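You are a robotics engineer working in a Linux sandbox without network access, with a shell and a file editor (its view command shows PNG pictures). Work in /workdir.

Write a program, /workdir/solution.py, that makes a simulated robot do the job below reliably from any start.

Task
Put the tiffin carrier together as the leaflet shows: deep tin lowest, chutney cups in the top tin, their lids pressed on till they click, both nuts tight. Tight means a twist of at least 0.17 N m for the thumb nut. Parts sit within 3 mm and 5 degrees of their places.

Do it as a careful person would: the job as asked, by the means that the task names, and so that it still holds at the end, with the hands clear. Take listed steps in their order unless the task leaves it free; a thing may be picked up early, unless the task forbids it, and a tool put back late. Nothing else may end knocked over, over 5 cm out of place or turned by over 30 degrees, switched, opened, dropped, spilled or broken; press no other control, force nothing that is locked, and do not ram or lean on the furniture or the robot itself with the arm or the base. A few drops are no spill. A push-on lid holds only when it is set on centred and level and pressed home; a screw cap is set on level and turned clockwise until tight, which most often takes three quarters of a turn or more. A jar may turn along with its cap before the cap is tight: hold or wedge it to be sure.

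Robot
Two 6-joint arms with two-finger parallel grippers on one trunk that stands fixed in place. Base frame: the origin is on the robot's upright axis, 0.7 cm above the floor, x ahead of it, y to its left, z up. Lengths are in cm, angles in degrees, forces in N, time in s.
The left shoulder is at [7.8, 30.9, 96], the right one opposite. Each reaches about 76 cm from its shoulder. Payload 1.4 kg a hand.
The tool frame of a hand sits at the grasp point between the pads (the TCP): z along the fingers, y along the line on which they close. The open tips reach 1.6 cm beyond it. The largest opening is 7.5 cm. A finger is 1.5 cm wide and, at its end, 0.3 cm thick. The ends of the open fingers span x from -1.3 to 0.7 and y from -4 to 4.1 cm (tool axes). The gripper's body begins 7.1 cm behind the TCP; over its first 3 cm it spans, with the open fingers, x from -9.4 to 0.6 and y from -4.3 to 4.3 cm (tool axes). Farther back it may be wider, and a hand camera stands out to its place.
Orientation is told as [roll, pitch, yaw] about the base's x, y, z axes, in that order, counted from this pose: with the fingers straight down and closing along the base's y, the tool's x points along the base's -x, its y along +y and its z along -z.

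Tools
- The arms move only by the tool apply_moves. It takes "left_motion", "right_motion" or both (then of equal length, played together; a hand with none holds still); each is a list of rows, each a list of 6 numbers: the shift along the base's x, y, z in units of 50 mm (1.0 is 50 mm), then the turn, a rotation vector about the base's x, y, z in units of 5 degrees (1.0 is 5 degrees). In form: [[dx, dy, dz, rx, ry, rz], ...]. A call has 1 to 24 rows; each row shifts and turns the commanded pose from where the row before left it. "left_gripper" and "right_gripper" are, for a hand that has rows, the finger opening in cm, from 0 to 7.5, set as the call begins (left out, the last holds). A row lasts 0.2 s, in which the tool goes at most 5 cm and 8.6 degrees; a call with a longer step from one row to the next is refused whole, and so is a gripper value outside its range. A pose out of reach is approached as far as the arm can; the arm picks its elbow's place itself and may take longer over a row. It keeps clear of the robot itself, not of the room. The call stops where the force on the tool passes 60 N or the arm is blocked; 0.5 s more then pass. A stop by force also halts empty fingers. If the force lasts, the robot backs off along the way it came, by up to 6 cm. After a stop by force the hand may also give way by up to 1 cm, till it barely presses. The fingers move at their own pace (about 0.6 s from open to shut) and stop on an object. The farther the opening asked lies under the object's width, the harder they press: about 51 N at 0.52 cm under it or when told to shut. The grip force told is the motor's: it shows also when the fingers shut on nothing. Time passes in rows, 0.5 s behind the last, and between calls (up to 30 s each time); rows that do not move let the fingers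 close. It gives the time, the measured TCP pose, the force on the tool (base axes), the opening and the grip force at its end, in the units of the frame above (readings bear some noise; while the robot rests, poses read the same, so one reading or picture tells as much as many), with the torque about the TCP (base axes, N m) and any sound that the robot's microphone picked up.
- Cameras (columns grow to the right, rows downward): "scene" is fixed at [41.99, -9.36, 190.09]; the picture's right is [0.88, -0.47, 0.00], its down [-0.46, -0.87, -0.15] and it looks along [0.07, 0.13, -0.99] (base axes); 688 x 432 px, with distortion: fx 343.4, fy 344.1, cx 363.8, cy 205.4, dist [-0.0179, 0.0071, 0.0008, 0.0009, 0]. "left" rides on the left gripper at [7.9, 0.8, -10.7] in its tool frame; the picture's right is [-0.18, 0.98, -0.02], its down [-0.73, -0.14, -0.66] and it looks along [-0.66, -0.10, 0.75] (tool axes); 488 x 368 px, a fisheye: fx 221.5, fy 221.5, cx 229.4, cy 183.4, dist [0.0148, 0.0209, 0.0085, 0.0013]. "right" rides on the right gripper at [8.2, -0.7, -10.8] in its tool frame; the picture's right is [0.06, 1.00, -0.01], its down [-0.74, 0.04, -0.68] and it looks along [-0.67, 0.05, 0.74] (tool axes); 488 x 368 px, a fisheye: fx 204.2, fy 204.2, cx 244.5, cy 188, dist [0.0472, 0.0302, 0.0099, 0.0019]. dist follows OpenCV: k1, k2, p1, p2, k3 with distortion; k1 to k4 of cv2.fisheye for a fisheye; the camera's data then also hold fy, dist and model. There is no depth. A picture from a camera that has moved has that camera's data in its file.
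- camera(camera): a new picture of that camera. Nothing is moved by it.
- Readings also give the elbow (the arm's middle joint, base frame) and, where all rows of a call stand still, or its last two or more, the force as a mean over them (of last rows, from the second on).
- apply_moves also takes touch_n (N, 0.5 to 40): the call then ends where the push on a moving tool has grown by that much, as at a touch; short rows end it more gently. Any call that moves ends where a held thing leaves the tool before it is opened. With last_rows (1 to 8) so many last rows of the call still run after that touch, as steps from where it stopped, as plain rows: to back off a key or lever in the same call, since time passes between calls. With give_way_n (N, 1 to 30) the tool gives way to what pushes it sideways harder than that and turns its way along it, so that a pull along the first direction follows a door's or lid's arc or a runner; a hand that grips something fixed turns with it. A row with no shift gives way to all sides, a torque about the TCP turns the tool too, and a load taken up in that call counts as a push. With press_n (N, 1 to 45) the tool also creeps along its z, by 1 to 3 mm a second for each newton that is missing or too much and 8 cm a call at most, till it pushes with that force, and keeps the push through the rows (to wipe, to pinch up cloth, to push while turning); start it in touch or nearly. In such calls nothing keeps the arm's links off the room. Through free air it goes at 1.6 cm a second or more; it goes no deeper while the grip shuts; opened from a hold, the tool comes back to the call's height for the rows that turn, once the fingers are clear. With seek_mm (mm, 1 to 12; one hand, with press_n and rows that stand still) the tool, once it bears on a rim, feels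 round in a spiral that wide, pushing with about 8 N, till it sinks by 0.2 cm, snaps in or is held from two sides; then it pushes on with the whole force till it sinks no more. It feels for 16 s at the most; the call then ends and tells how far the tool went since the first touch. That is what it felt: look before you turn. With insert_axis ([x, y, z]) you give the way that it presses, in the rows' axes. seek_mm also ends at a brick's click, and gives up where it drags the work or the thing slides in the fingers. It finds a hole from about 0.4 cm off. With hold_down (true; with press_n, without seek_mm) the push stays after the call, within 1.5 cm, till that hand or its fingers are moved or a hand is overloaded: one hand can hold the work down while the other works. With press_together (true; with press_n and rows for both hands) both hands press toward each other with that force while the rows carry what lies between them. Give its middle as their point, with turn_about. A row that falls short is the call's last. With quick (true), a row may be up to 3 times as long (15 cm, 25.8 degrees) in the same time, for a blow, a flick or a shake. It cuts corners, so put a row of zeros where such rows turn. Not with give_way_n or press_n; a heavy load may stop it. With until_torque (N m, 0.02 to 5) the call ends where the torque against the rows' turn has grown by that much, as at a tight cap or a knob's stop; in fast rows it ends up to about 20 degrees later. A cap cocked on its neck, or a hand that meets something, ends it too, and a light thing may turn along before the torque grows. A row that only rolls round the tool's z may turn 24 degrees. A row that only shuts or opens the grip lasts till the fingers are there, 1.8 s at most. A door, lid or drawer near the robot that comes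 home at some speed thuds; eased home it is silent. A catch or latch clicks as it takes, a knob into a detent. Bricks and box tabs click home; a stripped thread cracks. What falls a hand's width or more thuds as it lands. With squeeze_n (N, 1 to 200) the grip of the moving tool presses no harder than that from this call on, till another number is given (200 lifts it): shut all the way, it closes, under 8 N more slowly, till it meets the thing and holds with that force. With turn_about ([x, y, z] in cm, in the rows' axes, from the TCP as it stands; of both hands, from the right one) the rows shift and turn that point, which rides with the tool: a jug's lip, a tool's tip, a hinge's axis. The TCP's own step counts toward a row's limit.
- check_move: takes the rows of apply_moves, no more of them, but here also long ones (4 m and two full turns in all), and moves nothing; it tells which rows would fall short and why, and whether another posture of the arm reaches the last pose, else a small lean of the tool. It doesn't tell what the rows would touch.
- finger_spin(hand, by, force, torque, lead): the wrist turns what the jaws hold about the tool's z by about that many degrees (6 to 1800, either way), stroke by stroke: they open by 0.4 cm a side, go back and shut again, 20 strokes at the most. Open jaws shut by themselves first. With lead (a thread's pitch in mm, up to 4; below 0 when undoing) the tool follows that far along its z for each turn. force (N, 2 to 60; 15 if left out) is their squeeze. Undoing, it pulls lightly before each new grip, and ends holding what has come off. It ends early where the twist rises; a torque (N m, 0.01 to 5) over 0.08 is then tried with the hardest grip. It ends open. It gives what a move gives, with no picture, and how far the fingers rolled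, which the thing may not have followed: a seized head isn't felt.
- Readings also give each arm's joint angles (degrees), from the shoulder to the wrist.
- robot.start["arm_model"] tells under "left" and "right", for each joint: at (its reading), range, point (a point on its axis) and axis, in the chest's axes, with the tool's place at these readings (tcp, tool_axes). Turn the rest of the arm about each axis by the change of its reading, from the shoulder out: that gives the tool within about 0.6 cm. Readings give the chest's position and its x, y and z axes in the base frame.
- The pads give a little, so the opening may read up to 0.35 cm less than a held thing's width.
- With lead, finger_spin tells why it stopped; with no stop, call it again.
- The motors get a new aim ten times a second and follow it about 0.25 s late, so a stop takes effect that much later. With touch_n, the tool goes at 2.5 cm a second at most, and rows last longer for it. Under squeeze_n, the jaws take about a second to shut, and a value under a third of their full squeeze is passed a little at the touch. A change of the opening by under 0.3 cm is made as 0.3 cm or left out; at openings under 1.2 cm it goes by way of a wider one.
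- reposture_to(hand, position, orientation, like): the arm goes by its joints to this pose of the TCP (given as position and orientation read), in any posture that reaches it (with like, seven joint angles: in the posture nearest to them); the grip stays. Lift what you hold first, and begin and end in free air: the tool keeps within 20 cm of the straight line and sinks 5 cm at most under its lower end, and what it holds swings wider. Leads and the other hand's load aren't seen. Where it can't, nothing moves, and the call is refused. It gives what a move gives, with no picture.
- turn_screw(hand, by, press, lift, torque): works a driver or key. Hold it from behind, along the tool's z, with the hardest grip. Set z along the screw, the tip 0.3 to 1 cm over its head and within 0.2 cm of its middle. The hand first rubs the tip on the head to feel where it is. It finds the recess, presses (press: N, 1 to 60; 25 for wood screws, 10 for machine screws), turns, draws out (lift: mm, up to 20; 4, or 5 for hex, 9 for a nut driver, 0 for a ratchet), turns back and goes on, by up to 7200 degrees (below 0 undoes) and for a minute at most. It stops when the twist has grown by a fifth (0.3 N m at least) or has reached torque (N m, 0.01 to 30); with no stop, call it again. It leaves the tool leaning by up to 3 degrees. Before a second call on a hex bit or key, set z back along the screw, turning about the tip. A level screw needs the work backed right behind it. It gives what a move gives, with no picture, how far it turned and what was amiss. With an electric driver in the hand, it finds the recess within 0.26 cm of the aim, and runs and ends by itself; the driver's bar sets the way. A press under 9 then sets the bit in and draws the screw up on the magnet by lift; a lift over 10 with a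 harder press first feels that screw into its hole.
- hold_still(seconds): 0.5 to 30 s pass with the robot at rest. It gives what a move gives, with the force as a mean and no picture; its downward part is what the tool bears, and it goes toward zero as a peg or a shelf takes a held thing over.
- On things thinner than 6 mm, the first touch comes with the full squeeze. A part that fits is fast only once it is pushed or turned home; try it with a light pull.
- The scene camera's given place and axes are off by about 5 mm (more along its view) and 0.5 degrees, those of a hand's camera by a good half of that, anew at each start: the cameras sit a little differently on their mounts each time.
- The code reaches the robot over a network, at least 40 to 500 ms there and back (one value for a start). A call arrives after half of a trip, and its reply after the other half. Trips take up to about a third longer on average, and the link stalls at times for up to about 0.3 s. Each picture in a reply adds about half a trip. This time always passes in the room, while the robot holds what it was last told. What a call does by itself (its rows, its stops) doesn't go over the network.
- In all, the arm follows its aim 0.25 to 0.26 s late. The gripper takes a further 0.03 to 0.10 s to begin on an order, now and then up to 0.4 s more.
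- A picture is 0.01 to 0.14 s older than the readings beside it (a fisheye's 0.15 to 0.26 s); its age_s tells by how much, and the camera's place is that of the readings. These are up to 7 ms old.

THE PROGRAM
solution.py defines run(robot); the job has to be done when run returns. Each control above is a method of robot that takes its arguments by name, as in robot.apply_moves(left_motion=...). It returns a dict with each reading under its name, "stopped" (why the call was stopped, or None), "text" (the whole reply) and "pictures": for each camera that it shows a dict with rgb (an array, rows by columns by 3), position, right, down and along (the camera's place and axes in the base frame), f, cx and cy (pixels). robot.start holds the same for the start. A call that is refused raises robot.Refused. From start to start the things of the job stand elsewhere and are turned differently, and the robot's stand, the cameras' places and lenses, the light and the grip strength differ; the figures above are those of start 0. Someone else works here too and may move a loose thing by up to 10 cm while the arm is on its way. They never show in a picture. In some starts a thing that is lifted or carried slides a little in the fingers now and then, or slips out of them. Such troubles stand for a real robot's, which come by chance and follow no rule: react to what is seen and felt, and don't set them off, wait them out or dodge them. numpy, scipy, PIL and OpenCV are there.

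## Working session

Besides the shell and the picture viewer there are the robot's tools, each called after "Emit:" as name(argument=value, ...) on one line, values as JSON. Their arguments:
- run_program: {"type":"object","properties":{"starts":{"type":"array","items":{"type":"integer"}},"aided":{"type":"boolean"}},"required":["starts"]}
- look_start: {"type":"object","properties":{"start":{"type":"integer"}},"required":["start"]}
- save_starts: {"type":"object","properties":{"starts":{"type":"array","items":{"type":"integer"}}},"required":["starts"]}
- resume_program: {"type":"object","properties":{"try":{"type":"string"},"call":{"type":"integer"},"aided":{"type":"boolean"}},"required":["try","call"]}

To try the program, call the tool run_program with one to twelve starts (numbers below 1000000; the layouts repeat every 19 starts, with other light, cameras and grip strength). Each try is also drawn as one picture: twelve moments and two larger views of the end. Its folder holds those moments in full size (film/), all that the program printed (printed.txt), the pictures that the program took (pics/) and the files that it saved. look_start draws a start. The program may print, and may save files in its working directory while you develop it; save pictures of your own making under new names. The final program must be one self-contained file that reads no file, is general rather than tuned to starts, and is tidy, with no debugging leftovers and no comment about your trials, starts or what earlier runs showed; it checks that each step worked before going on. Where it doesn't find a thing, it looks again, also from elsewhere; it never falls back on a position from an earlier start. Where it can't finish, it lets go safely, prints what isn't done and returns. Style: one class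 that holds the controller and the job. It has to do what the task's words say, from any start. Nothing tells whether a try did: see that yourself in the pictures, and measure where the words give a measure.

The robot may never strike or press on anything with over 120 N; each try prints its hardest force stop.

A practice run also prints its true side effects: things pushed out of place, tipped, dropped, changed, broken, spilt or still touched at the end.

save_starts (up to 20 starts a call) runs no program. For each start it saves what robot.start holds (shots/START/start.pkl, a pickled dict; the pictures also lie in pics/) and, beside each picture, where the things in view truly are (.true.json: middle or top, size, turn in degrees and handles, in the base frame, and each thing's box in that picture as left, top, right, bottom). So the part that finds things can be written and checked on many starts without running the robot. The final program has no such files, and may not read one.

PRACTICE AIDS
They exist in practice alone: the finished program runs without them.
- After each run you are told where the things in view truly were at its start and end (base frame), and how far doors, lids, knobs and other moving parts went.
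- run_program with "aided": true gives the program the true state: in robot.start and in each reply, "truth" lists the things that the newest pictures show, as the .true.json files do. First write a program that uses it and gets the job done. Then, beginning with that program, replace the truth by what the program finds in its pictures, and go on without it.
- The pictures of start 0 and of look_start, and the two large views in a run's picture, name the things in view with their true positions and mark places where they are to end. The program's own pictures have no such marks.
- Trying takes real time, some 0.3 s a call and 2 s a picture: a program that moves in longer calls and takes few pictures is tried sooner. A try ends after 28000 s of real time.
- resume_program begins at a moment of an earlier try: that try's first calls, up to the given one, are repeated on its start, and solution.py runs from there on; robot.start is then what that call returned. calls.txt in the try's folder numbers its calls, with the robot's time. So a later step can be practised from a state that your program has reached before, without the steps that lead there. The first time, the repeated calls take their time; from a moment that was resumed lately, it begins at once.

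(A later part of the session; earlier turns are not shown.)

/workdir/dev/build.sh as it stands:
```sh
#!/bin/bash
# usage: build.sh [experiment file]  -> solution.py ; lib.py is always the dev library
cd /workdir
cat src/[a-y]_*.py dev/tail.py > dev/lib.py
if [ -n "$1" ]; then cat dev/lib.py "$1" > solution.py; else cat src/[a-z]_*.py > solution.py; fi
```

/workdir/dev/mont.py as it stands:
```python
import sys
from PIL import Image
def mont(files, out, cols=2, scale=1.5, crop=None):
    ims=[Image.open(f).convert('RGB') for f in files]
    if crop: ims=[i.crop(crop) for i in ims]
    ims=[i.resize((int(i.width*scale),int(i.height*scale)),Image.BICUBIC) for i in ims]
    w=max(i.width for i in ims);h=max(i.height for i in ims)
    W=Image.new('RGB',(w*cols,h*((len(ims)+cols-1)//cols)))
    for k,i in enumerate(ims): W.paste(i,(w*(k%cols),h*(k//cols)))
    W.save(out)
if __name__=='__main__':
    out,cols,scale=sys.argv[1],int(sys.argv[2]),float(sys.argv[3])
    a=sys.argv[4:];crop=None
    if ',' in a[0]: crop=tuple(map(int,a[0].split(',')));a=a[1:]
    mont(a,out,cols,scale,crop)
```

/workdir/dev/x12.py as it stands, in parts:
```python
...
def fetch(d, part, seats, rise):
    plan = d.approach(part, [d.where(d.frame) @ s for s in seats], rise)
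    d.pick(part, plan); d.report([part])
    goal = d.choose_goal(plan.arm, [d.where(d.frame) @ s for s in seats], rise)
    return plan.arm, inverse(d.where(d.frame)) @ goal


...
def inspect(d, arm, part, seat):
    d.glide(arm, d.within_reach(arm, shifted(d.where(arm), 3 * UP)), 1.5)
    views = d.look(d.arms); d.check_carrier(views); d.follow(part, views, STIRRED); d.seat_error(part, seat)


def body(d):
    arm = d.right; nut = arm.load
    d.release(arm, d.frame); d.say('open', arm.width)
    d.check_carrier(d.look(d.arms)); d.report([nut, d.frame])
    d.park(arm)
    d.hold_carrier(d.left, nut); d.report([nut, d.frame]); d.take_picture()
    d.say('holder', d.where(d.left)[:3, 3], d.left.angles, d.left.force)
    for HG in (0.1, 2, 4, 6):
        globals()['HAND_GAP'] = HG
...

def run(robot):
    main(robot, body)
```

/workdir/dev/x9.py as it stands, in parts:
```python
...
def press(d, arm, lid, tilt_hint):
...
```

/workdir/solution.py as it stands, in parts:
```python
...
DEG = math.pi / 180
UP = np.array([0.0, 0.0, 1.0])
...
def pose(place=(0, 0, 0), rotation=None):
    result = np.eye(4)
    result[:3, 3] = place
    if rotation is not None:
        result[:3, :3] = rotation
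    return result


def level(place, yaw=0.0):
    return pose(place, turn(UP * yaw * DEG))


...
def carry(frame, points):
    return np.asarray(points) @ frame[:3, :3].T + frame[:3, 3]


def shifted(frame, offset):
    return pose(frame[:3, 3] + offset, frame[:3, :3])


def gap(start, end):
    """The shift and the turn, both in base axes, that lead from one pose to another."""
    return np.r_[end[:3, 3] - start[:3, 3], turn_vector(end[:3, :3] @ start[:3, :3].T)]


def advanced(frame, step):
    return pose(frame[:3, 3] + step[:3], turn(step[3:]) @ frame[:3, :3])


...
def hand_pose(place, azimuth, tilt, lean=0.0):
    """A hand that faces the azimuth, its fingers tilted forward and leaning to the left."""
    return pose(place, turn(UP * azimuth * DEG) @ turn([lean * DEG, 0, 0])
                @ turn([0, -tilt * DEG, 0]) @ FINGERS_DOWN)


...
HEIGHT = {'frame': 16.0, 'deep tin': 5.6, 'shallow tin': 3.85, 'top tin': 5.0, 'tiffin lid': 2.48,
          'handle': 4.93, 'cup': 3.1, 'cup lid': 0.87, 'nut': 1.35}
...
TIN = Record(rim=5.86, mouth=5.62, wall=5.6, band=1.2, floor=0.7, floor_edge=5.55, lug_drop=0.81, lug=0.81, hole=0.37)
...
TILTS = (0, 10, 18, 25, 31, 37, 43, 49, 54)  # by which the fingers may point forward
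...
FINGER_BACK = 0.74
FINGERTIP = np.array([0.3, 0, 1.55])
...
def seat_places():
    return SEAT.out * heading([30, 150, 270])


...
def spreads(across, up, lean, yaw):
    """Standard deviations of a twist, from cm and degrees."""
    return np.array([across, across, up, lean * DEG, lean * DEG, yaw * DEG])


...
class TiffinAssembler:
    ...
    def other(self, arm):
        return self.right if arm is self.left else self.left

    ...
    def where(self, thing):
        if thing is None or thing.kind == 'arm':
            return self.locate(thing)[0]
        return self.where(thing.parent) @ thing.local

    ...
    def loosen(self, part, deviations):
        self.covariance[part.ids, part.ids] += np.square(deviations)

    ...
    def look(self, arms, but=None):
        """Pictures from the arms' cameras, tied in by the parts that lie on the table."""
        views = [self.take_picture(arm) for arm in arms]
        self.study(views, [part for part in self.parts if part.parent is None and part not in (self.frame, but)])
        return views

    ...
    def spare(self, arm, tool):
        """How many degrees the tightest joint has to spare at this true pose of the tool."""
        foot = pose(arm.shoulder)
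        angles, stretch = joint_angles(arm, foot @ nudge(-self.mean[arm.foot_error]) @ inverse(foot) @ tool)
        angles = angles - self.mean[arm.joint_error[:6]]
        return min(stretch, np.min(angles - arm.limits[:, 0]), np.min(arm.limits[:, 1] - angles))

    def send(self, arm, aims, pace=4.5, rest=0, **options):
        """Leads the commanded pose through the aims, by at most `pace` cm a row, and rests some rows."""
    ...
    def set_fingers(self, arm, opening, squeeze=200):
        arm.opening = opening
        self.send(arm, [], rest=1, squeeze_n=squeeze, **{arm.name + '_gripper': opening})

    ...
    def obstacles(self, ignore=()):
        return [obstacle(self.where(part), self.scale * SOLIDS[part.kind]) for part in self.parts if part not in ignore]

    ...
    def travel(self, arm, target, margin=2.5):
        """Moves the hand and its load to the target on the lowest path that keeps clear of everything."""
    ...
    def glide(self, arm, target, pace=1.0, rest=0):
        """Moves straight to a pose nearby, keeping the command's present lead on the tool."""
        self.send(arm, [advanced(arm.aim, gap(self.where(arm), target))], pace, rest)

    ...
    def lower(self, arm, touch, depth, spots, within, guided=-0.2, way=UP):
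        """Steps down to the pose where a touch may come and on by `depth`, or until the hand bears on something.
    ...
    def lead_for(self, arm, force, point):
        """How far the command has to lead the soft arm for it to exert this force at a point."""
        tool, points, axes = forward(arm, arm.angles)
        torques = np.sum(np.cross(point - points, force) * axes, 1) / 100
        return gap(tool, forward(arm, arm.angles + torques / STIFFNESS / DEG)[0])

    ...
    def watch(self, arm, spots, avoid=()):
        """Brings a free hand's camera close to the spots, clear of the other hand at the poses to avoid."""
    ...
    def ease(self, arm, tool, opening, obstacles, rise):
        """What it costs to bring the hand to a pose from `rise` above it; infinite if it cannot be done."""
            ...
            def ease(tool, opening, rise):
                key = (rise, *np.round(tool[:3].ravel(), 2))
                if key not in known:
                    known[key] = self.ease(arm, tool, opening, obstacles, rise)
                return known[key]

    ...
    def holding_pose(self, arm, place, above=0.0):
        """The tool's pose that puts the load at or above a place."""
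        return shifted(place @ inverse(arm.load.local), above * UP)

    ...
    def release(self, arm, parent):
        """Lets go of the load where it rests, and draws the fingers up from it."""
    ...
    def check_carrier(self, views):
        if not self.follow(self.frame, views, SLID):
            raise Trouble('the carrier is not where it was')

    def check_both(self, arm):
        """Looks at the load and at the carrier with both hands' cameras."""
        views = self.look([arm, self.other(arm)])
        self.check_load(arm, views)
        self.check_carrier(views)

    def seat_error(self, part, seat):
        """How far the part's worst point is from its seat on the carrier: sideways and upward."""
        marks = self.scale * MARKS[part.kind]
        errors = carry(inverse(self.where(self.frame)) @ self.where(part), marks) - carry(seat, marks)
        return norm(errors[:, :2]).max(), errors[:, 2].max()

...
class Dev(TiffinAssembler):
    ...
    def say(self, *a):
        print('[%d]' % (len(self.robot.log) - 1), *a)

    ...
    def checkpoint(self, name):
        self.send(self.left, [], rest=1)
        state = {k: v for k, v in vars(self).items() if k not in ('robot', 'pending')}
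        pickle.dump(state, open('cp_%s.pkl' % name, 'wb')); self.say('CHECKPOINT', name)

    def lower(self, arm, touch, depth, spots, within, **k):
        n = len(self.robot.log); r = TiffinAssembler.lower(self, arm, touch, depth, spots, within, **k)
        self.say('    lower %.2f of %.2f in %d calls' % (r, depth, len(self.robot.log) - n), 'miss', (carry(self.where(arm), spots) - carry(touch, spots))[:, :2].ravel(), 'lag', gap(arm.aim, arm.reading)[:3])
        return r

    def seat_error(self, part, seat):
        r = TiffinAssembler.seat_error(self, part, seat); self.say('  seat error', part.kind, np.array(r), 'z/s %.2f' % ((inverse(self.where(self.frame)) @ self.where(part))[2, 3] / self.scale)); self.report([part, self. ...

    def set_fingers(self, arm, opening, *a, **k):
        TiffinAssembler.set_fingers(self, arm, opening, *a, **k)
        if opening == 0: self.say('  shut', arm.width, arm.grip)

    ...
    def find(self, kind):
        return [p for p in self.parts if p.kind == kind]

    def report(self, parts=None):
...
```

```bash
cd /workdir/dev; cat > /workdir/src/i_press.py <<'EOF'

    # ------------------------------------------------------------ small parts

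    def set_on(self, arm, seat, entry, hover, beyond):
        """Lowers a small load to its seat on the carrier, lined up from `entry` above it."""
        part = arm.load

        def above(height):
            return self.holding_pose(arm, self.where(self.frame) @ seat, height)

        self.travel(arm, above(hover))
        self.watch(self.other(arm), carry(self.where(self.frame) @ seat, [HEIGHT[part.kind] * UP + 1.3 * UP]),
                   [above(hover), above(0)])
        self.check_both(arm)
        self.lower(arm, above(entry + 1.3), 0, [part.local[:3, 3]], 0.15)
        self.check_both(arm)
        return entry - self.lower(arm, above(entry), entry + beyond, [part.local[:3, 3]], 0.07)
EOF
python3 - <<'EOF'
s=open('x12.py').read()
s=s.replace('def body(d):','def nuts(d):').replace('def run(robot):','''def press(d, arm, lid):
    top = carry(d.where(lid), HEIGHT['cup lid'] * d.scale * UP); obstacles = d.obstacles([lid]); best = None
    for az in range(0, 360, 10):
        for tilt in TILTS:
            tool = hand_pose(top, az, tilt) @ pose([-min(FINGER_BACK, 0.1 + tilt / 15), 0, -1.55])
            c = (tilt / 20) ** 2 + d.ease(arm, shifted(tool, -.3 * UP), 0, [o for o in obstacles], 4) if d.spare(arm, tool) > 4 else 99
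            if best is None or c < best[0]: best = c, tool, tilt
    d.say('press pose', best[0], best[2]); tool = best[1]
    d.set_fingers(arm, 0); d.travel(arm, shifted(tool, 3 * UP)); d.check_carrier(d.look(d.arms))
    tool = shifted(tool, carry(d.where(lid), HEIGHT['cup lid'] * d.scale * UP) - top)
    d.lower(arm, shifted(tool, .2 * UP), .4, [FINGERTIP], .12)
    base = arm.aim; t0 = d.where(arm); fix = np.zeros(6)
    for force in list(range(4, 45, 4)) + [30, 20, 10, 0]:
        rep = d.send(arm, [advanced(base, d.lead_for(arm, -force * UP, carry(arm.reading, FINGERTIP)) + fix)], 1.0)
        e = gap(t0, d.where(arm)); tip = carry(d.where(arm), FINGERTIP) - carry(t0, FINGERTIP)
        d.say('force', force, arm.force, 'tip', tip, 'turn', (e[3:] / DEG).round(1), 'lag', gap(arm.aim, arm.reading)[:3])
        fix[:2] -= tip[:2]; fix[3:] -= .8 * e[3:]
    d.glide(arm, shifted(d.where(arm), 5 * UP), .6, rest=1); d.loosen(lid, spreads(.1, .4, 3, 0))
    views = d.look(d.arms); d.check_carrier(views)


def cups(d):
    top = d.find('top tin')[0]; s = d.scale
    places = sorted(seat_places(), key=lambda p: carry(d.where(top), p)[0]); cups = d.find('cup')
    d.say('seats', carry(d.where(top), places))
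    for place, cup in zip(places, cups):
        arm, seat = fetch(d, cup, [top.local @ level(s * (place + TIN.floor * UP), y) for y in range(0, 360, 15)], 6.5)
        d.say('left', d.set_on(arm, seat, .55, 6.3, -.03))
        d.release(arm, d.frame); inspect(d, arm, cup, seat)
    d.checkpoint('cups')


def lids(d):
    s = d.scale
    for k, (cup, lid) in enumerate(zip(d.find('cup'), d.find('cup lid'))):
      try:
        arm, seat = fetch(d, lid, [level(carry(cup.local, s * (HEIGHT['cup'] - .17) * UP), y) for y in range(0, 360, 15)], 4)
        d.say('left', d.set_on(arm, seat, .35, 3.9, .3))
        d.release(arm, d.frame); inspect(d, arm, lid, seat); d.report([cup])
        d.checkpoint('lid%d' % k)
        press(d, arm, lid); d.seat_error(lid, seat); d.report([cup])
      except AttributeError: d.say('NO PLAN')


def body(d):
    if d.stage == 'toptin': cups(d); lids(d)
    if d.stage == 'nut': nuts(d)


def run(robot):''')
open('x12.py','w').write(s)
EOF
./build.sh dev/x12.py; python3 -c "import ast;ast.parse(open('/workdir/solution.py').read())"
```

```text
(no output)
```

Emit:
resume_program(try="019_start10", call=607, aided=true)

```text
start 10: the program ran to its end; ended at 922 s after 226 calls; force stops 0; side effects: tf base is still touched; picture: runs/021_start10/film.png
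truly, at the start (base frame, cm): tiffin frame middle [55.7, -0.4, 81.6], turned -103.0 degrees; deep tiffin tin middle [44.7, 32.2, 77.4], turned -3.0 degrees; shallow tiffin tin middle [42.6, 18.3, 76.5], turned 150.0 degrees; top tiffin tin middle [60.2, 18.3, 77.1], turned -45.0 degrees; tiffin lid middle [60.1, 34.5, 75.9], turned 144.0 degrees; tiffin handle middle [62.8, -26.8, 77.1], turned 88.0 degrees; chutney cup middle [44.0, -34.9, 76.2], turned -105.0 degrees; chutney cup middle [41.6, 4.8, 75.4], turned 60.0 degrees; chutney cup middle [37.8, -30.8, 75.4], turned 80.0 degrees; cup lid middle [53.0, -14.8, 75.1], turned -52.0 degrees; cup lid middle [51.0, -26.6, 75.1], turned 67.0 degrees; cup lid middle [41.3, -7.3, 74.3], turned -71.0 degrees; thumb nut middle [56.8, -39.1, 74.6], turned 124.0 degrees; thumb nut middle [64.4, -7.7, 74.6], turned 17.0 degrees; cup board middle [53.5, -24.0, 74.3], turned -87.0 degrees; tin board middle [52.8, 25.7, 74.3], turned -90.0 degrees
truly, at the end (base frame, cm): tiffin frame middle [56.8, -1.0, 81.6], turned -96.0 degrees; deep tiffin tin middle [56.8, -1.1, 77.5], turned -97.0 degrees; shallow tiffin tin middle [56.8, -1.1, 81.7], turned 83.0 degrees; top tiffin tin middle [56.8, -1.1, 85.6], turned -97.0 degrees; tiffin lid middle [56.7, -1.2, 89.0], turned 83.0 degrees; tiffin handle middle [56.8, -1.2, 91.0], turned 84.0 degrees; chutney cup middle [44.0, -34.9, 76.2], turned -105.0 degrees; chutney cup middle [41.6, 4.8, 75.4], turned 60.0 degrees; chutney cup middle [37.8, -30.8, 75.4], turned 80.0 degrees; cup lid middle [53.0, -14.8, 75.1], turned -52.0 degrees; cup lid middle [51.0, -26.6, 75.1], turned 67.0 degrees; cup lid middle [41.3, -7.3, 74.3], turned -71.0 degrees; thumb nut middle [56.0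, -7.6, 89.1], turned 51.0 degrees; thumb nut middle [64.4, -7.7, 74.6], turned 17.0 degrees; tin board middle [52.8, 25.7, 74.3], turned -90.0 degrees; cup board middle [53.5, -24.0, 74.3], turned -87.0 degrees

  File "solution.py", line 1561, in nuts
    views = d.look([arm]); d.check_carrier(views); d.follow(nut, views, [spreads(.01, .04, .1, 0)]); d.report([nut, d.frame])
                           ~~~~~~~~~~~~~~~^^^^^^^
  File "solution.py", line 1259, in check_carrier
    raise Trouble('the carrier is not where it was')
<run_path>.Trouble: the carrier is not where it was
[226] real 896 s, cpu 15 s
```

Emit:
resume_program(try="011_start10", call=323, aided=true)

```text
start 10: the program ran to its end; ended at 541 s after 236 calls; force stops 0; side effects: tf cover0 is still touched; picture: runs/022_start10/film.png
truly, at the start (base frame, cm): tiffin frame middle [55.7, -0.4, 81.6], turned -103.0 degrees; deep tiffin tin middle [44.7, 32.2, 77.4], turned -3.0 degrees; shallow tiffin tin middle [42.6, 18.3, 76.5], turned 150.0 degrees; top tiffin tin middle [60.2, 18.3, 77.1], turned -45.0 degrees; tiffin lid middle [60.1, 34.5, 75.9], turned 144.0 degrees; tiffin handle middle [62.8, -26.8, 77.1], turned 88.0 degrees; chutney cup middle [44.0, -34.9, 76.2], turned -105.0 degrees; chutney cup middle [41.6, 4.8, 75.4], turned 60.0 degrees; chutney cup middle [37.8, -30.8, 75.4], turned 80.0 degrees; cup lid middle [53.0, -14.8, 75.1], turned -52.0 degrees; cup lid middle [51.0, -26.6, 75.1], turned 67.0 degrees; cup lid middle [41.3, -7.3, 74.3], turned -71.0 degrees; thumb nut middle [56.8, -39.1, 74.6], turned 124.0 degrees; thumb nut middle [64.4, -7.7, 74.6], turned 17.0 degrees; cup board middle [53.5, -24.0, 74.3], turned -87.0 degrees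; tin board middle [52.8, 25.7, 74.3], turned -90.0 degrees
truly, at the end (base frame, cm): tiffin frame middle [56.2, -0.7, 81.6], turned -101.0 degrees; deep tiffin tin middle [56.3, -0.7, 77.5], turned -101.0 degrees; shallow tiffin tin middle [56.3, -0.7, 81.7], turned 79.0 degrees; top tiffin tin middle [56.3, -0.7, 85.6], turned -101.0 degrees; tiffin lid middle [60.1, 34.5, 75.9], turned 144.0 degrees; tiffin handle middle [62.8, -26.8, 77.1], turned 88.0 degrees; chutney cup middle [53.3, -0.1, 85.3], turned -86.0 degrees; chutney cup middle [57.2, -3.6, 85.3], turned 90.0 degrees; chutney cup middle [58.3, 1.5, 85.3], turned -176.0 degrees; cup lid middle [52.6, -14.9, 78.4], turned -52.0 degrees; cup lid middle [51.0, -26.6, 75.1], turned 67.0 degrees; cup lid middle [41.3, -7.3, 74.3], turned -71.0 degrees; thumb nut middle [56.8, -39.1, 74.6], turned 124.0 degrees; thumb nut middle [64.4, -7.7, 74.6], turned 17.0 degrees; cup board middle [53.5, -24.1, 74.3], turned -87.0 degrees; tin board middle [52.8, 25.7, 74.3], turned -90.0 degrees
^^^^^^^^^^^^^^^^^^^^^^^^^^^^^^^^^^^^^^^^^^^^^^^^^^^^^^^^^^^^^^^^^^^^^^^^^^^^^^^^^^^^
  File "solution.py", line 1520, in fetch
    return plan.arm, inverse(d.where(d.frame)) @ goal
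                     ~~~~~~~~~~~~~~~~~~~~~~~~~~^~~~~~
ValueError: matmul: Input operand 1 does not have enough dimensions (has 0, gufunc core with signature (n?,k),(k,m?)->(n?,m?) requires 1)
[236] real 194 s, cpu 12 s
```

```bash
cd /workdir/runs; grep -v "follow nut" 021_start10/out.txt | cut -c1-420 | awk 'NR<32 || /STROKE/ || /!!/' ; tail -22 021_start10/out.txt | cut -c1-200 | head -12; ls 021_start10/pics | head -5;  ls 021_start10/pics | wc -l
```

```text
[0] resumed /workdir/runs/019_start10/cp_nut.pkl 0.036502815398731674
[3] open 3.05
[6]     follow frame 0.53/1834 0.52/1841 0.52/1841 moved [ 0.04 -0.02 -0.  ] [-0.  -0.   0.2] 
[6] nut         true [55.2, -7.4, 89.6] -175.0 0 err [-0.01  0.13 -0.05] yaw 0.2 tilt 0.5
[6] frame       true [56.3, -0.9, 81.6] -100.0 0 err [ 0.1   0.07 -0.04] yaw 0.2 tilt 0.1
[11]     follow frame 0.45/666 0.45/677 0.42/670 moved [ 0.02  0.02 -0.  ] [-0.  -0.   0.1] 
[16]     follow frame 0.45/658 0.37/682 0.35/677 moved [-0.05 -0.    0.  ] [-0.  -0.   0.2] 
[24]   shut 0.5 28.0
[26]     follow frame 0.48/573 0.41/577 0.45/578 moved [ 0.01 -0.02  0.  ] [-0. -0.  0.] 
[26] nut         true [55.2, -7.4, 89.6] -175.0 0 err [ 0.02  0.11 -0.05] yaw 0.5 tilt 0.5
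[26] frame       true [56.3, -0.9, 81.6] -100.0 0 err [ 0.09  0.07 -0.03] yaw 0.5 tilt 0.1
[27] holder [57.39  6.64 84.97] [  7.9  59.7  82.5 -28.3  12.8 -21. ] [-0.5  0.2  0. ]
[27] stroke 0.1 20 49.0
[27] stroke 2 20 49.0
[27] stroke 4 20 49.0
[27] stroke 6 20 49.0
[30] CHECKPOINT holding
[32]     follow frame 0.51/1471 0.49/1463 0.50/1464 moved [-0.02 -0.    0.  ] [ 0.   0.  -0.3] 
[38]  !! None every row is in reach
[38] {'stopped': None, 'text': 'every row is in reach', 'every row is in reach': '', 'truth': [{'name': 'tiffin frame', 'centre': [56.3, -0.9, 81.6], 'size': [15.3, 11.2, 15.3], 'yaw': -100.0, 'tilt': 0, 'foot_top_z': [73.9, 89.3]}, {'name': 'deep tiffin tin', 'centre': [56.4, -0.9, 77.5], 'size': [14.9, 11.2, 5.4], 'yaw': -100.0, 'tilt': 0, 'foot_top_z': [74.9, 80.2]}, {'name': 'shallow tiffin tin', 'centre': [56.4,
[39]  !! None every row is in reach
[39] {'stopped': None, 'text': 'every row is in reach', 'every row is in reach': '', 'truth': [{'name': 'tiffin frame', 'centre': [56.3, -0.9, 81.6], 'size': [15.3, 11.2, 15.3], 'yaw': -100.0, 'tilt': 0, 'foot_top_z': [73.9, 89.3]}, {'name': 'deep tiffin tin', 'centre': [56.4, -0.9, 77.5], 'size': [14.9, 11.2, 5.4], 'yaw': -100.0, 'tilt': 0, 'foot_top_z': [74.9, 80.2]}, {'name': 'shallow tiffin tin', 'centre': [56.4,
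[42]     follow frame 0.34/984 0.35/985 0.10/980 moved [-0.01 -0.03  0.  ] [ 0.  -0.  -0.2] 
[42] nut         true [55.2, -7.4, 89.6] -175.0 0 err [-0.04  0.06 -0.02] yaw -0.0 tilt 0.1
[42] frame       true [56.3, -0.9, 81.6] -100.0 0 err [ 0.06  0.04 -0.03] yaw -0.0 tilt 0.1
[51]   shut 2.3 16.3
[52] STROKE 0 z/s 15.70 off [-0.    0.03 -0.16] [-0.1 -0.1  0.3] M [ 0.07 -0.03  0.02] [-0.08  0.03  0.13] F [-4.5 -5.3  0.1] 2.3 holder [-1.2  1.   1.3]
[57]     follow frame 0.36/990 0.34/979 0.10/976 moved [0.02 0.   0.  ] [ 0.  -0.  -0.3] 
[57] nut         true [55.2, -7.5, 89.6] 72.0 0 err [-0.02  0.17 -0.08] yaw -67.2 tilt 0.1
[57] frame       true [56.3, -0.9, 81.6] -100.0 0 err [ 0.08  0.04 -0.03] yaw -0.2 tilt 0.1
[60]   shut 2.27 16.0
[61] STROKE 1 z/s 15.64 off [ 0.07 -0.02 -0.24] [-0.3 -0.2  0.5] M [-0.02  0.03 -0.05] [-0.06  0.03  0.1 ] F [-5.3 -6.1 -0.3] 2.27 holder [ 0.  -0.7  0.8]
[69] STROKE 2 z/s 15.64 off [ 0.18 -0.06 -0.04] [-0.2 -0.4  0.2] M [0.04 0.03 0.07] [0.   0.13 0.11] F [-4.9 -5.4 -0.3] 2.27 holder [-0.6  0.5  1.3]
[79] STROKE 3 z/s 15.60 off [-0.06 -0.09 -0.35] [0.1 0.3 0.2] M [ 0.01 -0.14 -0.07] [-0.03 -0.03 -0.03] F [3.2 2.3 0.7] 2.3 holder [-1.1  1.2  0.6]
[92] STROKE 4 z/s 15.55 off [ 0.17 -0.15  0.2 ] [-0.2 -0.3  0.3] M [ 0.1  -0.11  0.01] [ 0.01 -0.06  0.08] F [-6.2 -7.1 -0.7] 2.3 holder [-0.2  0.2  0.8]
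[103] STROKE 5 z/s 15.52 off [ 0.08 -0.27 -0.33] [-0.2  0.5 -0. ] M [ 0.09 -0.14  0.  ] [ 0.04 -0.08  0.04] F [-6.5 -7.2  0.1] 2.3 holder [-0.4  0.3  0. ]
[111] STROKE 6 z/s 15.50 off [ 0.17 -0.11 -0.04] [-0.3 -0.2  0.4] M [-0.01 -0.04 -0.06] [0.02 0.07 0.11] F [-3.8 -3.9  0.3] 2.27 holder [-0.5 -0.4 -1. ]
[121] STROKE 7 z/s 15.46 off [ 0.06 -0.09 -0.22] [-0.1  0.2  0.1] M [ 0.09 -0.23  0.04] [ 0.06 -0.09  0.09] F [-1.2 -3.   0. ] 2.27 holder [-0.6  0.8 -1. ]
[131] STROKE 8 z/s 15.44 off [ 0.02 -0.05 -0.34] [-0.   0.3  0.3] M [ 0.02 -0.21  0.07] [ 0.16 -0.05  0.11] F [-6.8 -6.8 -0.4] 2.3 holder [-1.  -0.2 -0.5]
[139] STROKE 9 z/s 15.40 off [ 0.09 -0.06 -0.24] [-0.  -0.1  0.3] M [-0.13  0.11 -0.05] [-0.07  0.04  0.04] F [-2.1 -2.7  0.1] 2.3 holder [-0.7  1.7  1.1]
[154] STROKE 10 z/s 15.37 off [ 0.12 -0.14 -0.02] [-0.4  0.1  0.3] M [ 0.08 -0.08  0.05] [ 0.18 -0.06 -0.01] F [-5.8 -5.1  0.3] 2.3 holder [0.8 0.9 1. ]
[168] STROKE 11 z/s 15.36 off [ 0.36 -0.05  0.3 ] [ 0.1 -0.7  0.1] M [-0.03 -0.13 -0.03] [-0.02  0.09 -0.01] F [5.3 3.9 2.6] 2.27 holder [-1.3 -0.6  0.9]
[176] STROKE 12 z/s 15.32 off [ 0.28 -0.11  0.01] [ 0.1 -0.4  0.6] M [0.   0.03 0.04] [-0.04 -0.03  0.07] F [-4.5 -4.4  0.2] 2.27 holder [0.  0.5 0.5]
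[183] STROKE 13 z/s 15.27 off [0.24 0.   0.3 ] [ 0.3 -0.5  0.4] M [ 0.   -0.05 -0.08] [-0.07  0.1   0.11] F [ 3.9  1.8 -0.8] 2.27 holder [-2.1  0.   0.7]
[192] STROKE 14 z/s 15.26 off [ 0.15 -0.   -0.3 ] [ 0.2 -0.2  0.8] M [ 0.08 -0.15 -0.04] [-0.1   0.09  0.06] F [-2.6 -1.6 -0.5] 2.3 holder [ 0.3 -0.3  0.1]
[207] STROKE 15 z/s 15.23 off [ 0.24 -0.    0.04] [ 0.2 -0.1  0.8] M [-0.06  0.15  0.  ] [-0.06 -0.02  0.1 ] F [-6.1 -3.5  0.6] 2.3 holder [-0.2  0.2  0.2]
[221] STROKE 16 z/s 15.18 off [0.24 0.02 0.33] [ 0.1 -0.4  0.7] M [-0.01  0.04  0.01] [-0.08  0.03  0.01] F [2.8 3.  1.5] 2.27 holder [-1.4 -0.5 -0.1]
[207] STROKE 15 z/s 15.23 off [ 0.24 -0.    0.04] [ 0.2 -0.1  0.8] M [-0.06  0.15  0.  ] [-0.06 -0.02  0.1 ] F [-6.1 -3.5  0.6] 2.3 holder [-0.2  0.2  0.2]
[212]     follow frame 0.27/1028 0.24/1023 0.24/1020 moved [0.07 0.02 0.  ] [0.  0.  0.4] 
[212]     follow nut 0.39/73 moved [ 0.   -0.   -0.02] [-0.  0.  0.] 
[212] nut         true [55.9, -7.7, 89.1] 162.0 0 err [-0.2   0.09 -0.03] yaw 24.9 tilt 0.2
[212] frame       true [56.7, -1.1, 81.6] -97.0 0 err [-0.1   0.03 -0.04] yaw -1.0 tilt 0.1
[220]   shut 2.27 16.4
[221] STROKE 16 z/s 15.18 off [0.24 0.02 0.33] [ 0.1 -0.4  0.7] M [-0.01  0.04  0.01] [-0.08  0.03  0.01] F [2.8 3.  1.5] 2.27 holder [-1.4 -0.5 -0.1]
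[226]     follow frame 0.21/1022 0.23/1023 0.17/1030 moved [0. 0. 0.] [0. 0. 0.] FAILED
Traceback (most recent call last):
  File "solution.py", line 1501, in main
    try: body(d)
         ~~~~^^^
660_left.json
660_left.png
661_right.json
661_right.png
667_left.json
52
```

```bash
cd /workdir/runs; cut -c1-170 022_start10/out.txt | grep -v "follow frame" | head -90
```

```text
[0] resumed /workdir/runs/011_start10/cp_toptin.pkl 0.04576491222541866
[0] seats [[53.3  -0.18 83.15]
 [57.09 -3.49 83.15]
 [58.05  1.44 83.15]]
[0] plan cup right cost 2.3 tilt 37 0.3s
[5]     follow cup 0.61/113 0.62/112 0.58/109 moved [-0.03 -0.02 -0.02] [-0.1 -0.1 -0. ] 
[12]     lower -0.04 of 0.00 in 7 calls miss [-0.02 -0.05] lag [0.09 0.   0.23]
[14]     follow cup 0.54/124 0.55/123 moved [-0.02 -0.02 -0.02] [-0.2  0.  -0. ] 
[20]     lower 0.21 of 0.00 in 6 calls miss [ 0.08 -0.07] lag [ 0.13 -0.08  0.13]
[25]     lower 0.04 of 0.00 in 5 calls miss [-0.09 -0.01] lag [ 0.11 -0.05  0.07]
[26]   shut 0.53 16.9
[29]     follow cup 0.59/94 0.59/93 0.55/96 moved [ 0.18 -0.08  0.03] [0.4 0.7 0. ] 
[29] cup         true [44.0, -34.8, 79.8] -105.0 1 err [-0.14 -0.12 -0.05] yaw 0.1 tilt 1.6
[36]     follow cup 0.51/135 0.51/138 0.50/138 moved [ 0.06  0.09 -0.01] [ 0.3  0.  -0. ] 
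[47]     lower 0.05 of 0.00 in 11 calls miss [0.07 0.03] lag [ 0.01 -0.08  0.32]
[50]     follow cup 0.50/117 0.50/121 0.45/112 moved [-0.   -0.01 -0.  ] [ 0.2 -0.   0. ] 
[62]     lower 0.48 of 0.52 in 12 calls miss [-0.02  0.16] lag [0.04 0.01 0.85]
[62] left 0.0657409124498145
[69]     follow cup 0.64/124 0.64/125 0.62/128 moved [-0.01 -0.01 -0.  ] [-0.1  0.1  0. ] 
[69]   seat error cup [ 0.17 -0.09] z/s 10.32
[69] cup         true [53.4, -0.1, 85.3] -86.0 0 err [-0.05  0.08 -0.08] yaw 0.1 tilt 0.2
[69] frame       true [56.2, -0.7, 81.6] -101.0 0 err [ 0.07  0.1  -0.08] yaw 0.0 tilt 0.0
[69] plan cup left cost 2.6 tilt 43 0.5s
[74]     follow cup 0.49/108 0.50/108 0.53/106 moved [-0.    0.01 -0.03] [ 0.  0. -0.] 
[82]     lower 0.26 of 0.00 in 8 calls miss [-0.14  0.08] lag [-0.21 -0.1   0.04]
[84]     follow cup 0.53/120 0.54/118 moved [-0.    0.01 -0.01] [ 0.3  0.1 -0. ] 
[90]     lower 0.10 of 0.00 in 6 calls miss [0.02 0.07] lag [-0.01 -0.04  0.1 ]
[96]     lower 0.26 of 0.00 in 6 calls miss [-0.01  0.18] lag [0.09 0.03 0.15]
[97]   shut 0.64 44.6
[100]     follow cup 0.57/78 0.60/76 0.60/74 moved [0.25 0.05 0.08] [-0.8  0.3 -0.1] 
[100] cup         true [41.4, 5.2, 78.7] 56.0 2 err [ 0.05 -0.13 -0.14] yaw 3.8 tilt 1.3
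[106]     follow cup 0.54/127 0.55/122 0.56/120 moved [-0.11  0.08  0.07] [-0.1 -0.4  0.1] 
[113]     lower 0.15 of 0.00 in 7 calls miss [-0.14  0.04] lag [-0.13  0.11 -0.56]
[116]     follow cup 0.51/106 0.52/102 0.39/107 moved [-0.03  0.05  0.01] [ 0.1 -0.1  0. ] 
[132]     lower 0.51 of 0.52 in 16 calls miss [ 0.07 -0.13] lag [-0.03 -0.03  0.42]
[132] left 0.04306652156440127
[139]     follow cup 0.62/133 0.63/134 0.62/134 moved [-0.02  0.01  0.01] [ 0.   0.1 -0. ] 
[139]   seat error cup [0.16 0.02] z/s 10.39
[139] cup         true [57.2, -3.5, 85.3] 90.0 0 err [-0.05  0.04 -0.02] yaw 3.4 tilt 0.3
[139] frame       true [56.2, -0.7, 81.6] -101.0 0 err [ 0.06  0.07 -0.09] yaw -0.4 tilt 0.0
[139] plan cup right cost 3.1 tilt 43 0.4s
[144]     follow cup 0.61/113 0.63/113 0.62/114 moved [0.02 0.   0.03] [ 0.1  0.  -0. ] 
[151]     lower -0.01 of 0.00 in 7 calls miss [0.03 0.02] lag [ 0.16 -0.    0.14]
[153]     follow cup 0.62/128 0.63/128 moved [-0.    0.01  0.01] [0.1 0.1 0. ] 
[158]     lower -0.05 of 0.00 in 5 calls miss [-0.02  0.04] lag [0.11 0.08 0.08]
[164]     lower 0.09 of 0.00 in 6 calls miss [0.19 0.18] lag [0.19 0.15 0.09]
[165]   shut 0.53 16.7
[168]     follow cup 0.65/95 0.64/94 0.61/93 moved [ 0.38  0.07 -0.02] [-0.5  1.  -0. ] 
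[168] cup         true [37.7, -30.6, 79.1] 80.0 1 err [ 0.03 -0.22 -0.06] yaw -0.0 tilt 1.8
[175]     follow cup 0.56/132 0.58/132 0.59/126 moved [-0.06 -0.01  0.  ] [ 0.3  0.2 -0. ] 
[183]     lower -0.02 of 0.00 in 8 calls miss [0.02 0.08] lag [ 0.14 -0.04  0.01]
[186]     follow cup 0.52/114 0.52/114 0.52/111 moved [-0.02 -0.01  0.01] [ 0.   0.1 -0. ] 
[200]     lower 0.62 of 0.52 in 14 calls miss [0.22 0.12] lag [0.38 0.1  0.66]
[200] left -0.06772506832046754
[207]     follow cup 0.57/143 0.57/142 0.57/139 moved [-0.01 -0.01  0.01] [-0.   0.1  0. ] 
[207]   seat error cup [ 0.2  -0.01] z/s 10.36
[207] cup         true [58.3, 1.5, 85.3] -176.0 0 err [-0.08  0.04 -0.04] yaw -0.5 tilt 0.2
[207] frame       true [56.2, -0.7, 81.6] -101.0 0 err [ 0.03  0.1  -0.09] yaw -0.3 tilt 0.0
[208] CHECKPOINT cups
[208] plan cup lid right cost 4.0 tilt 37 0.3s
[213]     follow cup lid 0.75/81 moved [ 0.01 -0.02 -0.01] [ 0.1 -0.1  0. ] 
[220]     lower -0.00 of 0.00 in 7 calls miss [-0.05 -0.02] lag [-0.02  0.13  0.12]
[222]     follow cup lid 0.70/91 0.71/91 moved [ 0.02 -0.02 -0.01] [ 0.2 -0.2  0. ] 
[228]     lower 0.03 of 0.00 in 6 calls miss [ 0.01 -0.05] lag [ 0.11 -0.01  0.28]
[232]     lower 0.01 of 0.00 in 4 calls miss [-0.06 -0.03] lag [ 0.03 -0.    0.16]
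[233]   shut 3.98 14.9
[236]     follow cup lid 0.73/69 moved [0.05 0.08 0.04] [-0.3  0.7 -0. ] 
[236] cup lid     true [52.6, -14.9, 78.4] -52.0 1 err [ 0.05 -0.02 -0.11] yaw -0.1 tilt 1.4
Traceback (most recent call last):
  File "solution.py", line 1501, in main
    try: body(d)
         ~~~~^^^
  File "solution.py", line 1622, in body
    if d.stage == 'toptin': cups(d); lids(d)
                                     ~~~~^^^
  File "solution.py", line 1613, in lids
    arm, seat = fetch(d, lid, [level(carry(cup.local, s * (HEIGHT['cup'] - .17) * UP), y) for y in range(0, 360, 15)], 4)
                ~~~~~^^^^^^^^^^^^^^^^^^^^^^^^^^^^^^^^^^^^^^^^^^^^^^^^^^^^^^^^^^^^^^^^^^^^^^^^^^^^^^^^^^^^^^^^^^^^^^^^^^^^
  File "solution.py", line 1520, in fetch
    return plan.arm, inverse(d.where(d.frame)) @ goal
                     ~~~~~~~~~~~~~~~~~~~~~~~~~~^~~~~~
ValueError: matmul: Input operand 1 does not have enough dimensions (has 0, gufunc core with signature (n?,k),(k,m?)->(n?,m?) requires 1)
[236] real 194 s, cpu 12 s
```

```bash
cd /workdir/runs/021_start10; ls ov_* | tr '\n' ' '; python3 ../../dev/mont.py /workdir/v/a.png 2 0.8 ov_0042.jpg ov_0226.jpg ov_0031.jpg ov_0026.jpg; grep -E "nut  +true|frame +true" out.txt | cut -c1-100 | tail -36
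```

```text
ov_0005.jpg ov_0006.jpg ov_0011.jpg ov_0016.jpg ov_0026.jpg ov_0027.jpg ov_0031.jpg ov_0032.jpg ov_0042.jpg ov_0057.jpg ov_0066.jpg ov_0074.jpg ov_0084.jpg ov_0097.jpg ov_0108.jpg ov_0116.jpg ov_0126.jpg ov_0136.jpg ov_0144.jpg ov_0159.jpg ov_0173.jpg ov_0181.jpg ov_0188.jpg ov_0197.jpg ov_0212.jpg ov_0226.jpg [26] nut         true [55.2, -7.4, 89.6] -175.0 0 err [ 0.02  0.11 -0.05] yaw 0.5 tilt 0.5
[26] frame       true [56.3, -0.9, 81.6] -100.0 0 err [ 0.09  0.07 -0.03] yaw 0.5 tilt 0.1
[42] nut         true [55.2, -7.4, 89.6] -175.0 0 err [-0.04  0.06 -0.02] yaw -0.0 tilt 0.1
[42] frame       true [56.3, -0.9, 81.6] -100.0 0 err [ 0.06  0.04 -0.03] yaw -0.0 tilt 0.1
[57] nut         true [55.2, -7.5, 89.6] 72.0 0 err [-0.02  0.17 -0.08] yaw -67.2 tilt 0.1
[57] frame       true [56.3, -0.9, 81.6] -100.0 0 err [ 0.08  0.04 -0.03] yaw -0.2 tilt 0.1
[66] nut         true [55.3, -7.5, 89.6] -41.0 0 err [-0.13  0.17 -0.08] yaw 45.5 tilt 0.2
[66] frame       true [56.4, -0.9, 81.6] -99.0 0 err [-0.    0.03 -0.03] yaw -1.4 tilt 0.1
[74] nut         true [55.3, -7.5, 89.5] -157.0 0 err [-0.12  0.13 -0.02] yaw -18.5 tilt 0.2
[74] frame       true [56.4, -0.9, 81.6] -99.0 0 err [ 0.01 -0.   -0.03] yaw -1.5 tilt 0.1
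[84] nut         true [55.2, -7.5, 89.5] 88.0 0 err [-0.06  0.11 -0.07] yaw -83.6 tilt 0.1
[84] frame       true [56.3, -1.0, 81.6] -100.0 0 err [ 0.06  0.08 -0.03] yaw -0.6 tilt 0.1
[97] nut         true [55.4, -7.6, 89.5] -25.0 0 err [-0.1   0.25 -0.1 ] yaw 30.6 tilt 0.0
[97] frame       true [56.4, -1.0, 81.6] -99.0 0 err [-0.    0.14 -0.04] yaw -0.4 tilt 0.1
[108] nut         true [55.2, -7.5, 89.4] -139.0 0 err [ 0.03  0.14 -0.02] yaw -35.6 tilt 0.2
[108] frame       true [56.3, -1.0, 81.6] -100.0 0 err [ 0.05  0.14 -0.04] yaw 0.4 tilt 0.1
[116] nut         true [55.3, -7.6, 89.4] 108.0 0 err [-0.08  0.22 -0.05] yaw 77.3 tilt 0.2
[116] frame       true [56.4, -1.0, 81.6] -99.0 0 err [-0.06  0.13 -0.04] yaw -0.7 tilt 0.1
[126] nut         true [55.3, -7.6, 89.4] -7.0 0 err [-0.08  0.17 -0.07] yaw 12.2 tilt 0.2
[126] frame       true [56.4, -1.0, 81.6] -99.0 0 err [-0.06  0.07 -0.04] yaw -0.8 tilt 0.1
[136] nut         true [55.3, -7.6, 89.3] -122.0 0 err [-0.09  0.15 -0.01] yaw -53.0 tilt 0.2
[136] frame       true [56.4, -1.0, 81.6] -99.0 0 err [-0.06  0.05 -0.04] yaw -1.0 tilt 0.1
[144] nut         true [55.2, -7.6, 89.3] 123.0 0 err [ 0.01  0.13 -0.04] yaw 62.2 tilt 0.3
[144] frame       true [56.4, -1.0, 81.6] -100.0 0 err [-0.08  0.04 -0.04] yaw 0.2 tilt 0.1
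[159] nut         true [55.3, -7.6, 89.3] 9.0 0 err [-0.08  0.1  -0.06] yaw -3.9 tilt 0.2
[159] frame       true [56.4, -1.0, 81.6] -99.0 0 err [-0.06  0.01 -0.04] yaw -0.9 tilt 0.1
[173] nut         true [55.6, -7.6, 89.3] -101.0 0 err [-0.23  0.07 -0.1 ] yaw -73.3 tilt 0.2
[173] frame       true [56.5, -1.1, 81.6] -98.0 0 err [-0.06  0.08 -0.04] yaw -1.3 tilt 0.1
[181] nut         true [55.6, -7.7, 89.2] 144.0 0 err [-0.16  0.11 -0.04] yaw 42.0 tilt 0.2
[181] frame       true [56.5, -1.1, 81.6] -98.0 0 err [-0.04  0.02 -0.04] yaw -1.0 tilt 0.1
[188] nut         true [55.6, -7.7, 89.2] 29.0 0 err [-0.12  0.08 -0.05] yaw -22.7 tilt 0.1
[188] frame       true [56.5, -1.1, 81.6] -98.0 0 err [-0.03 -0.   -0.04] yaw -0.7 tilt 0.1
[197] nut         true [55.7, -7.7, 89.2] -85.0 0 err [-0.11  0.08 -0.09] yaw -88.5 tilt 0.1
[197] frame       true [56.6, -1.1, 81.6] -97.0 0 err [-0.07  0.01 -0.04] yaw -1.4 tilt 0.1
[212] nut         true [55.9, -7.7, 89.1] 162.0 0 err [-0.2   0.09 -0.03] yaw 24.9 tilt 0.2
[212] frame       true [56.7, -1.1, 81.6] -97.0 0 err [-0.1   0.03 -0.04] yaw -1.0 tilt 0.1
```

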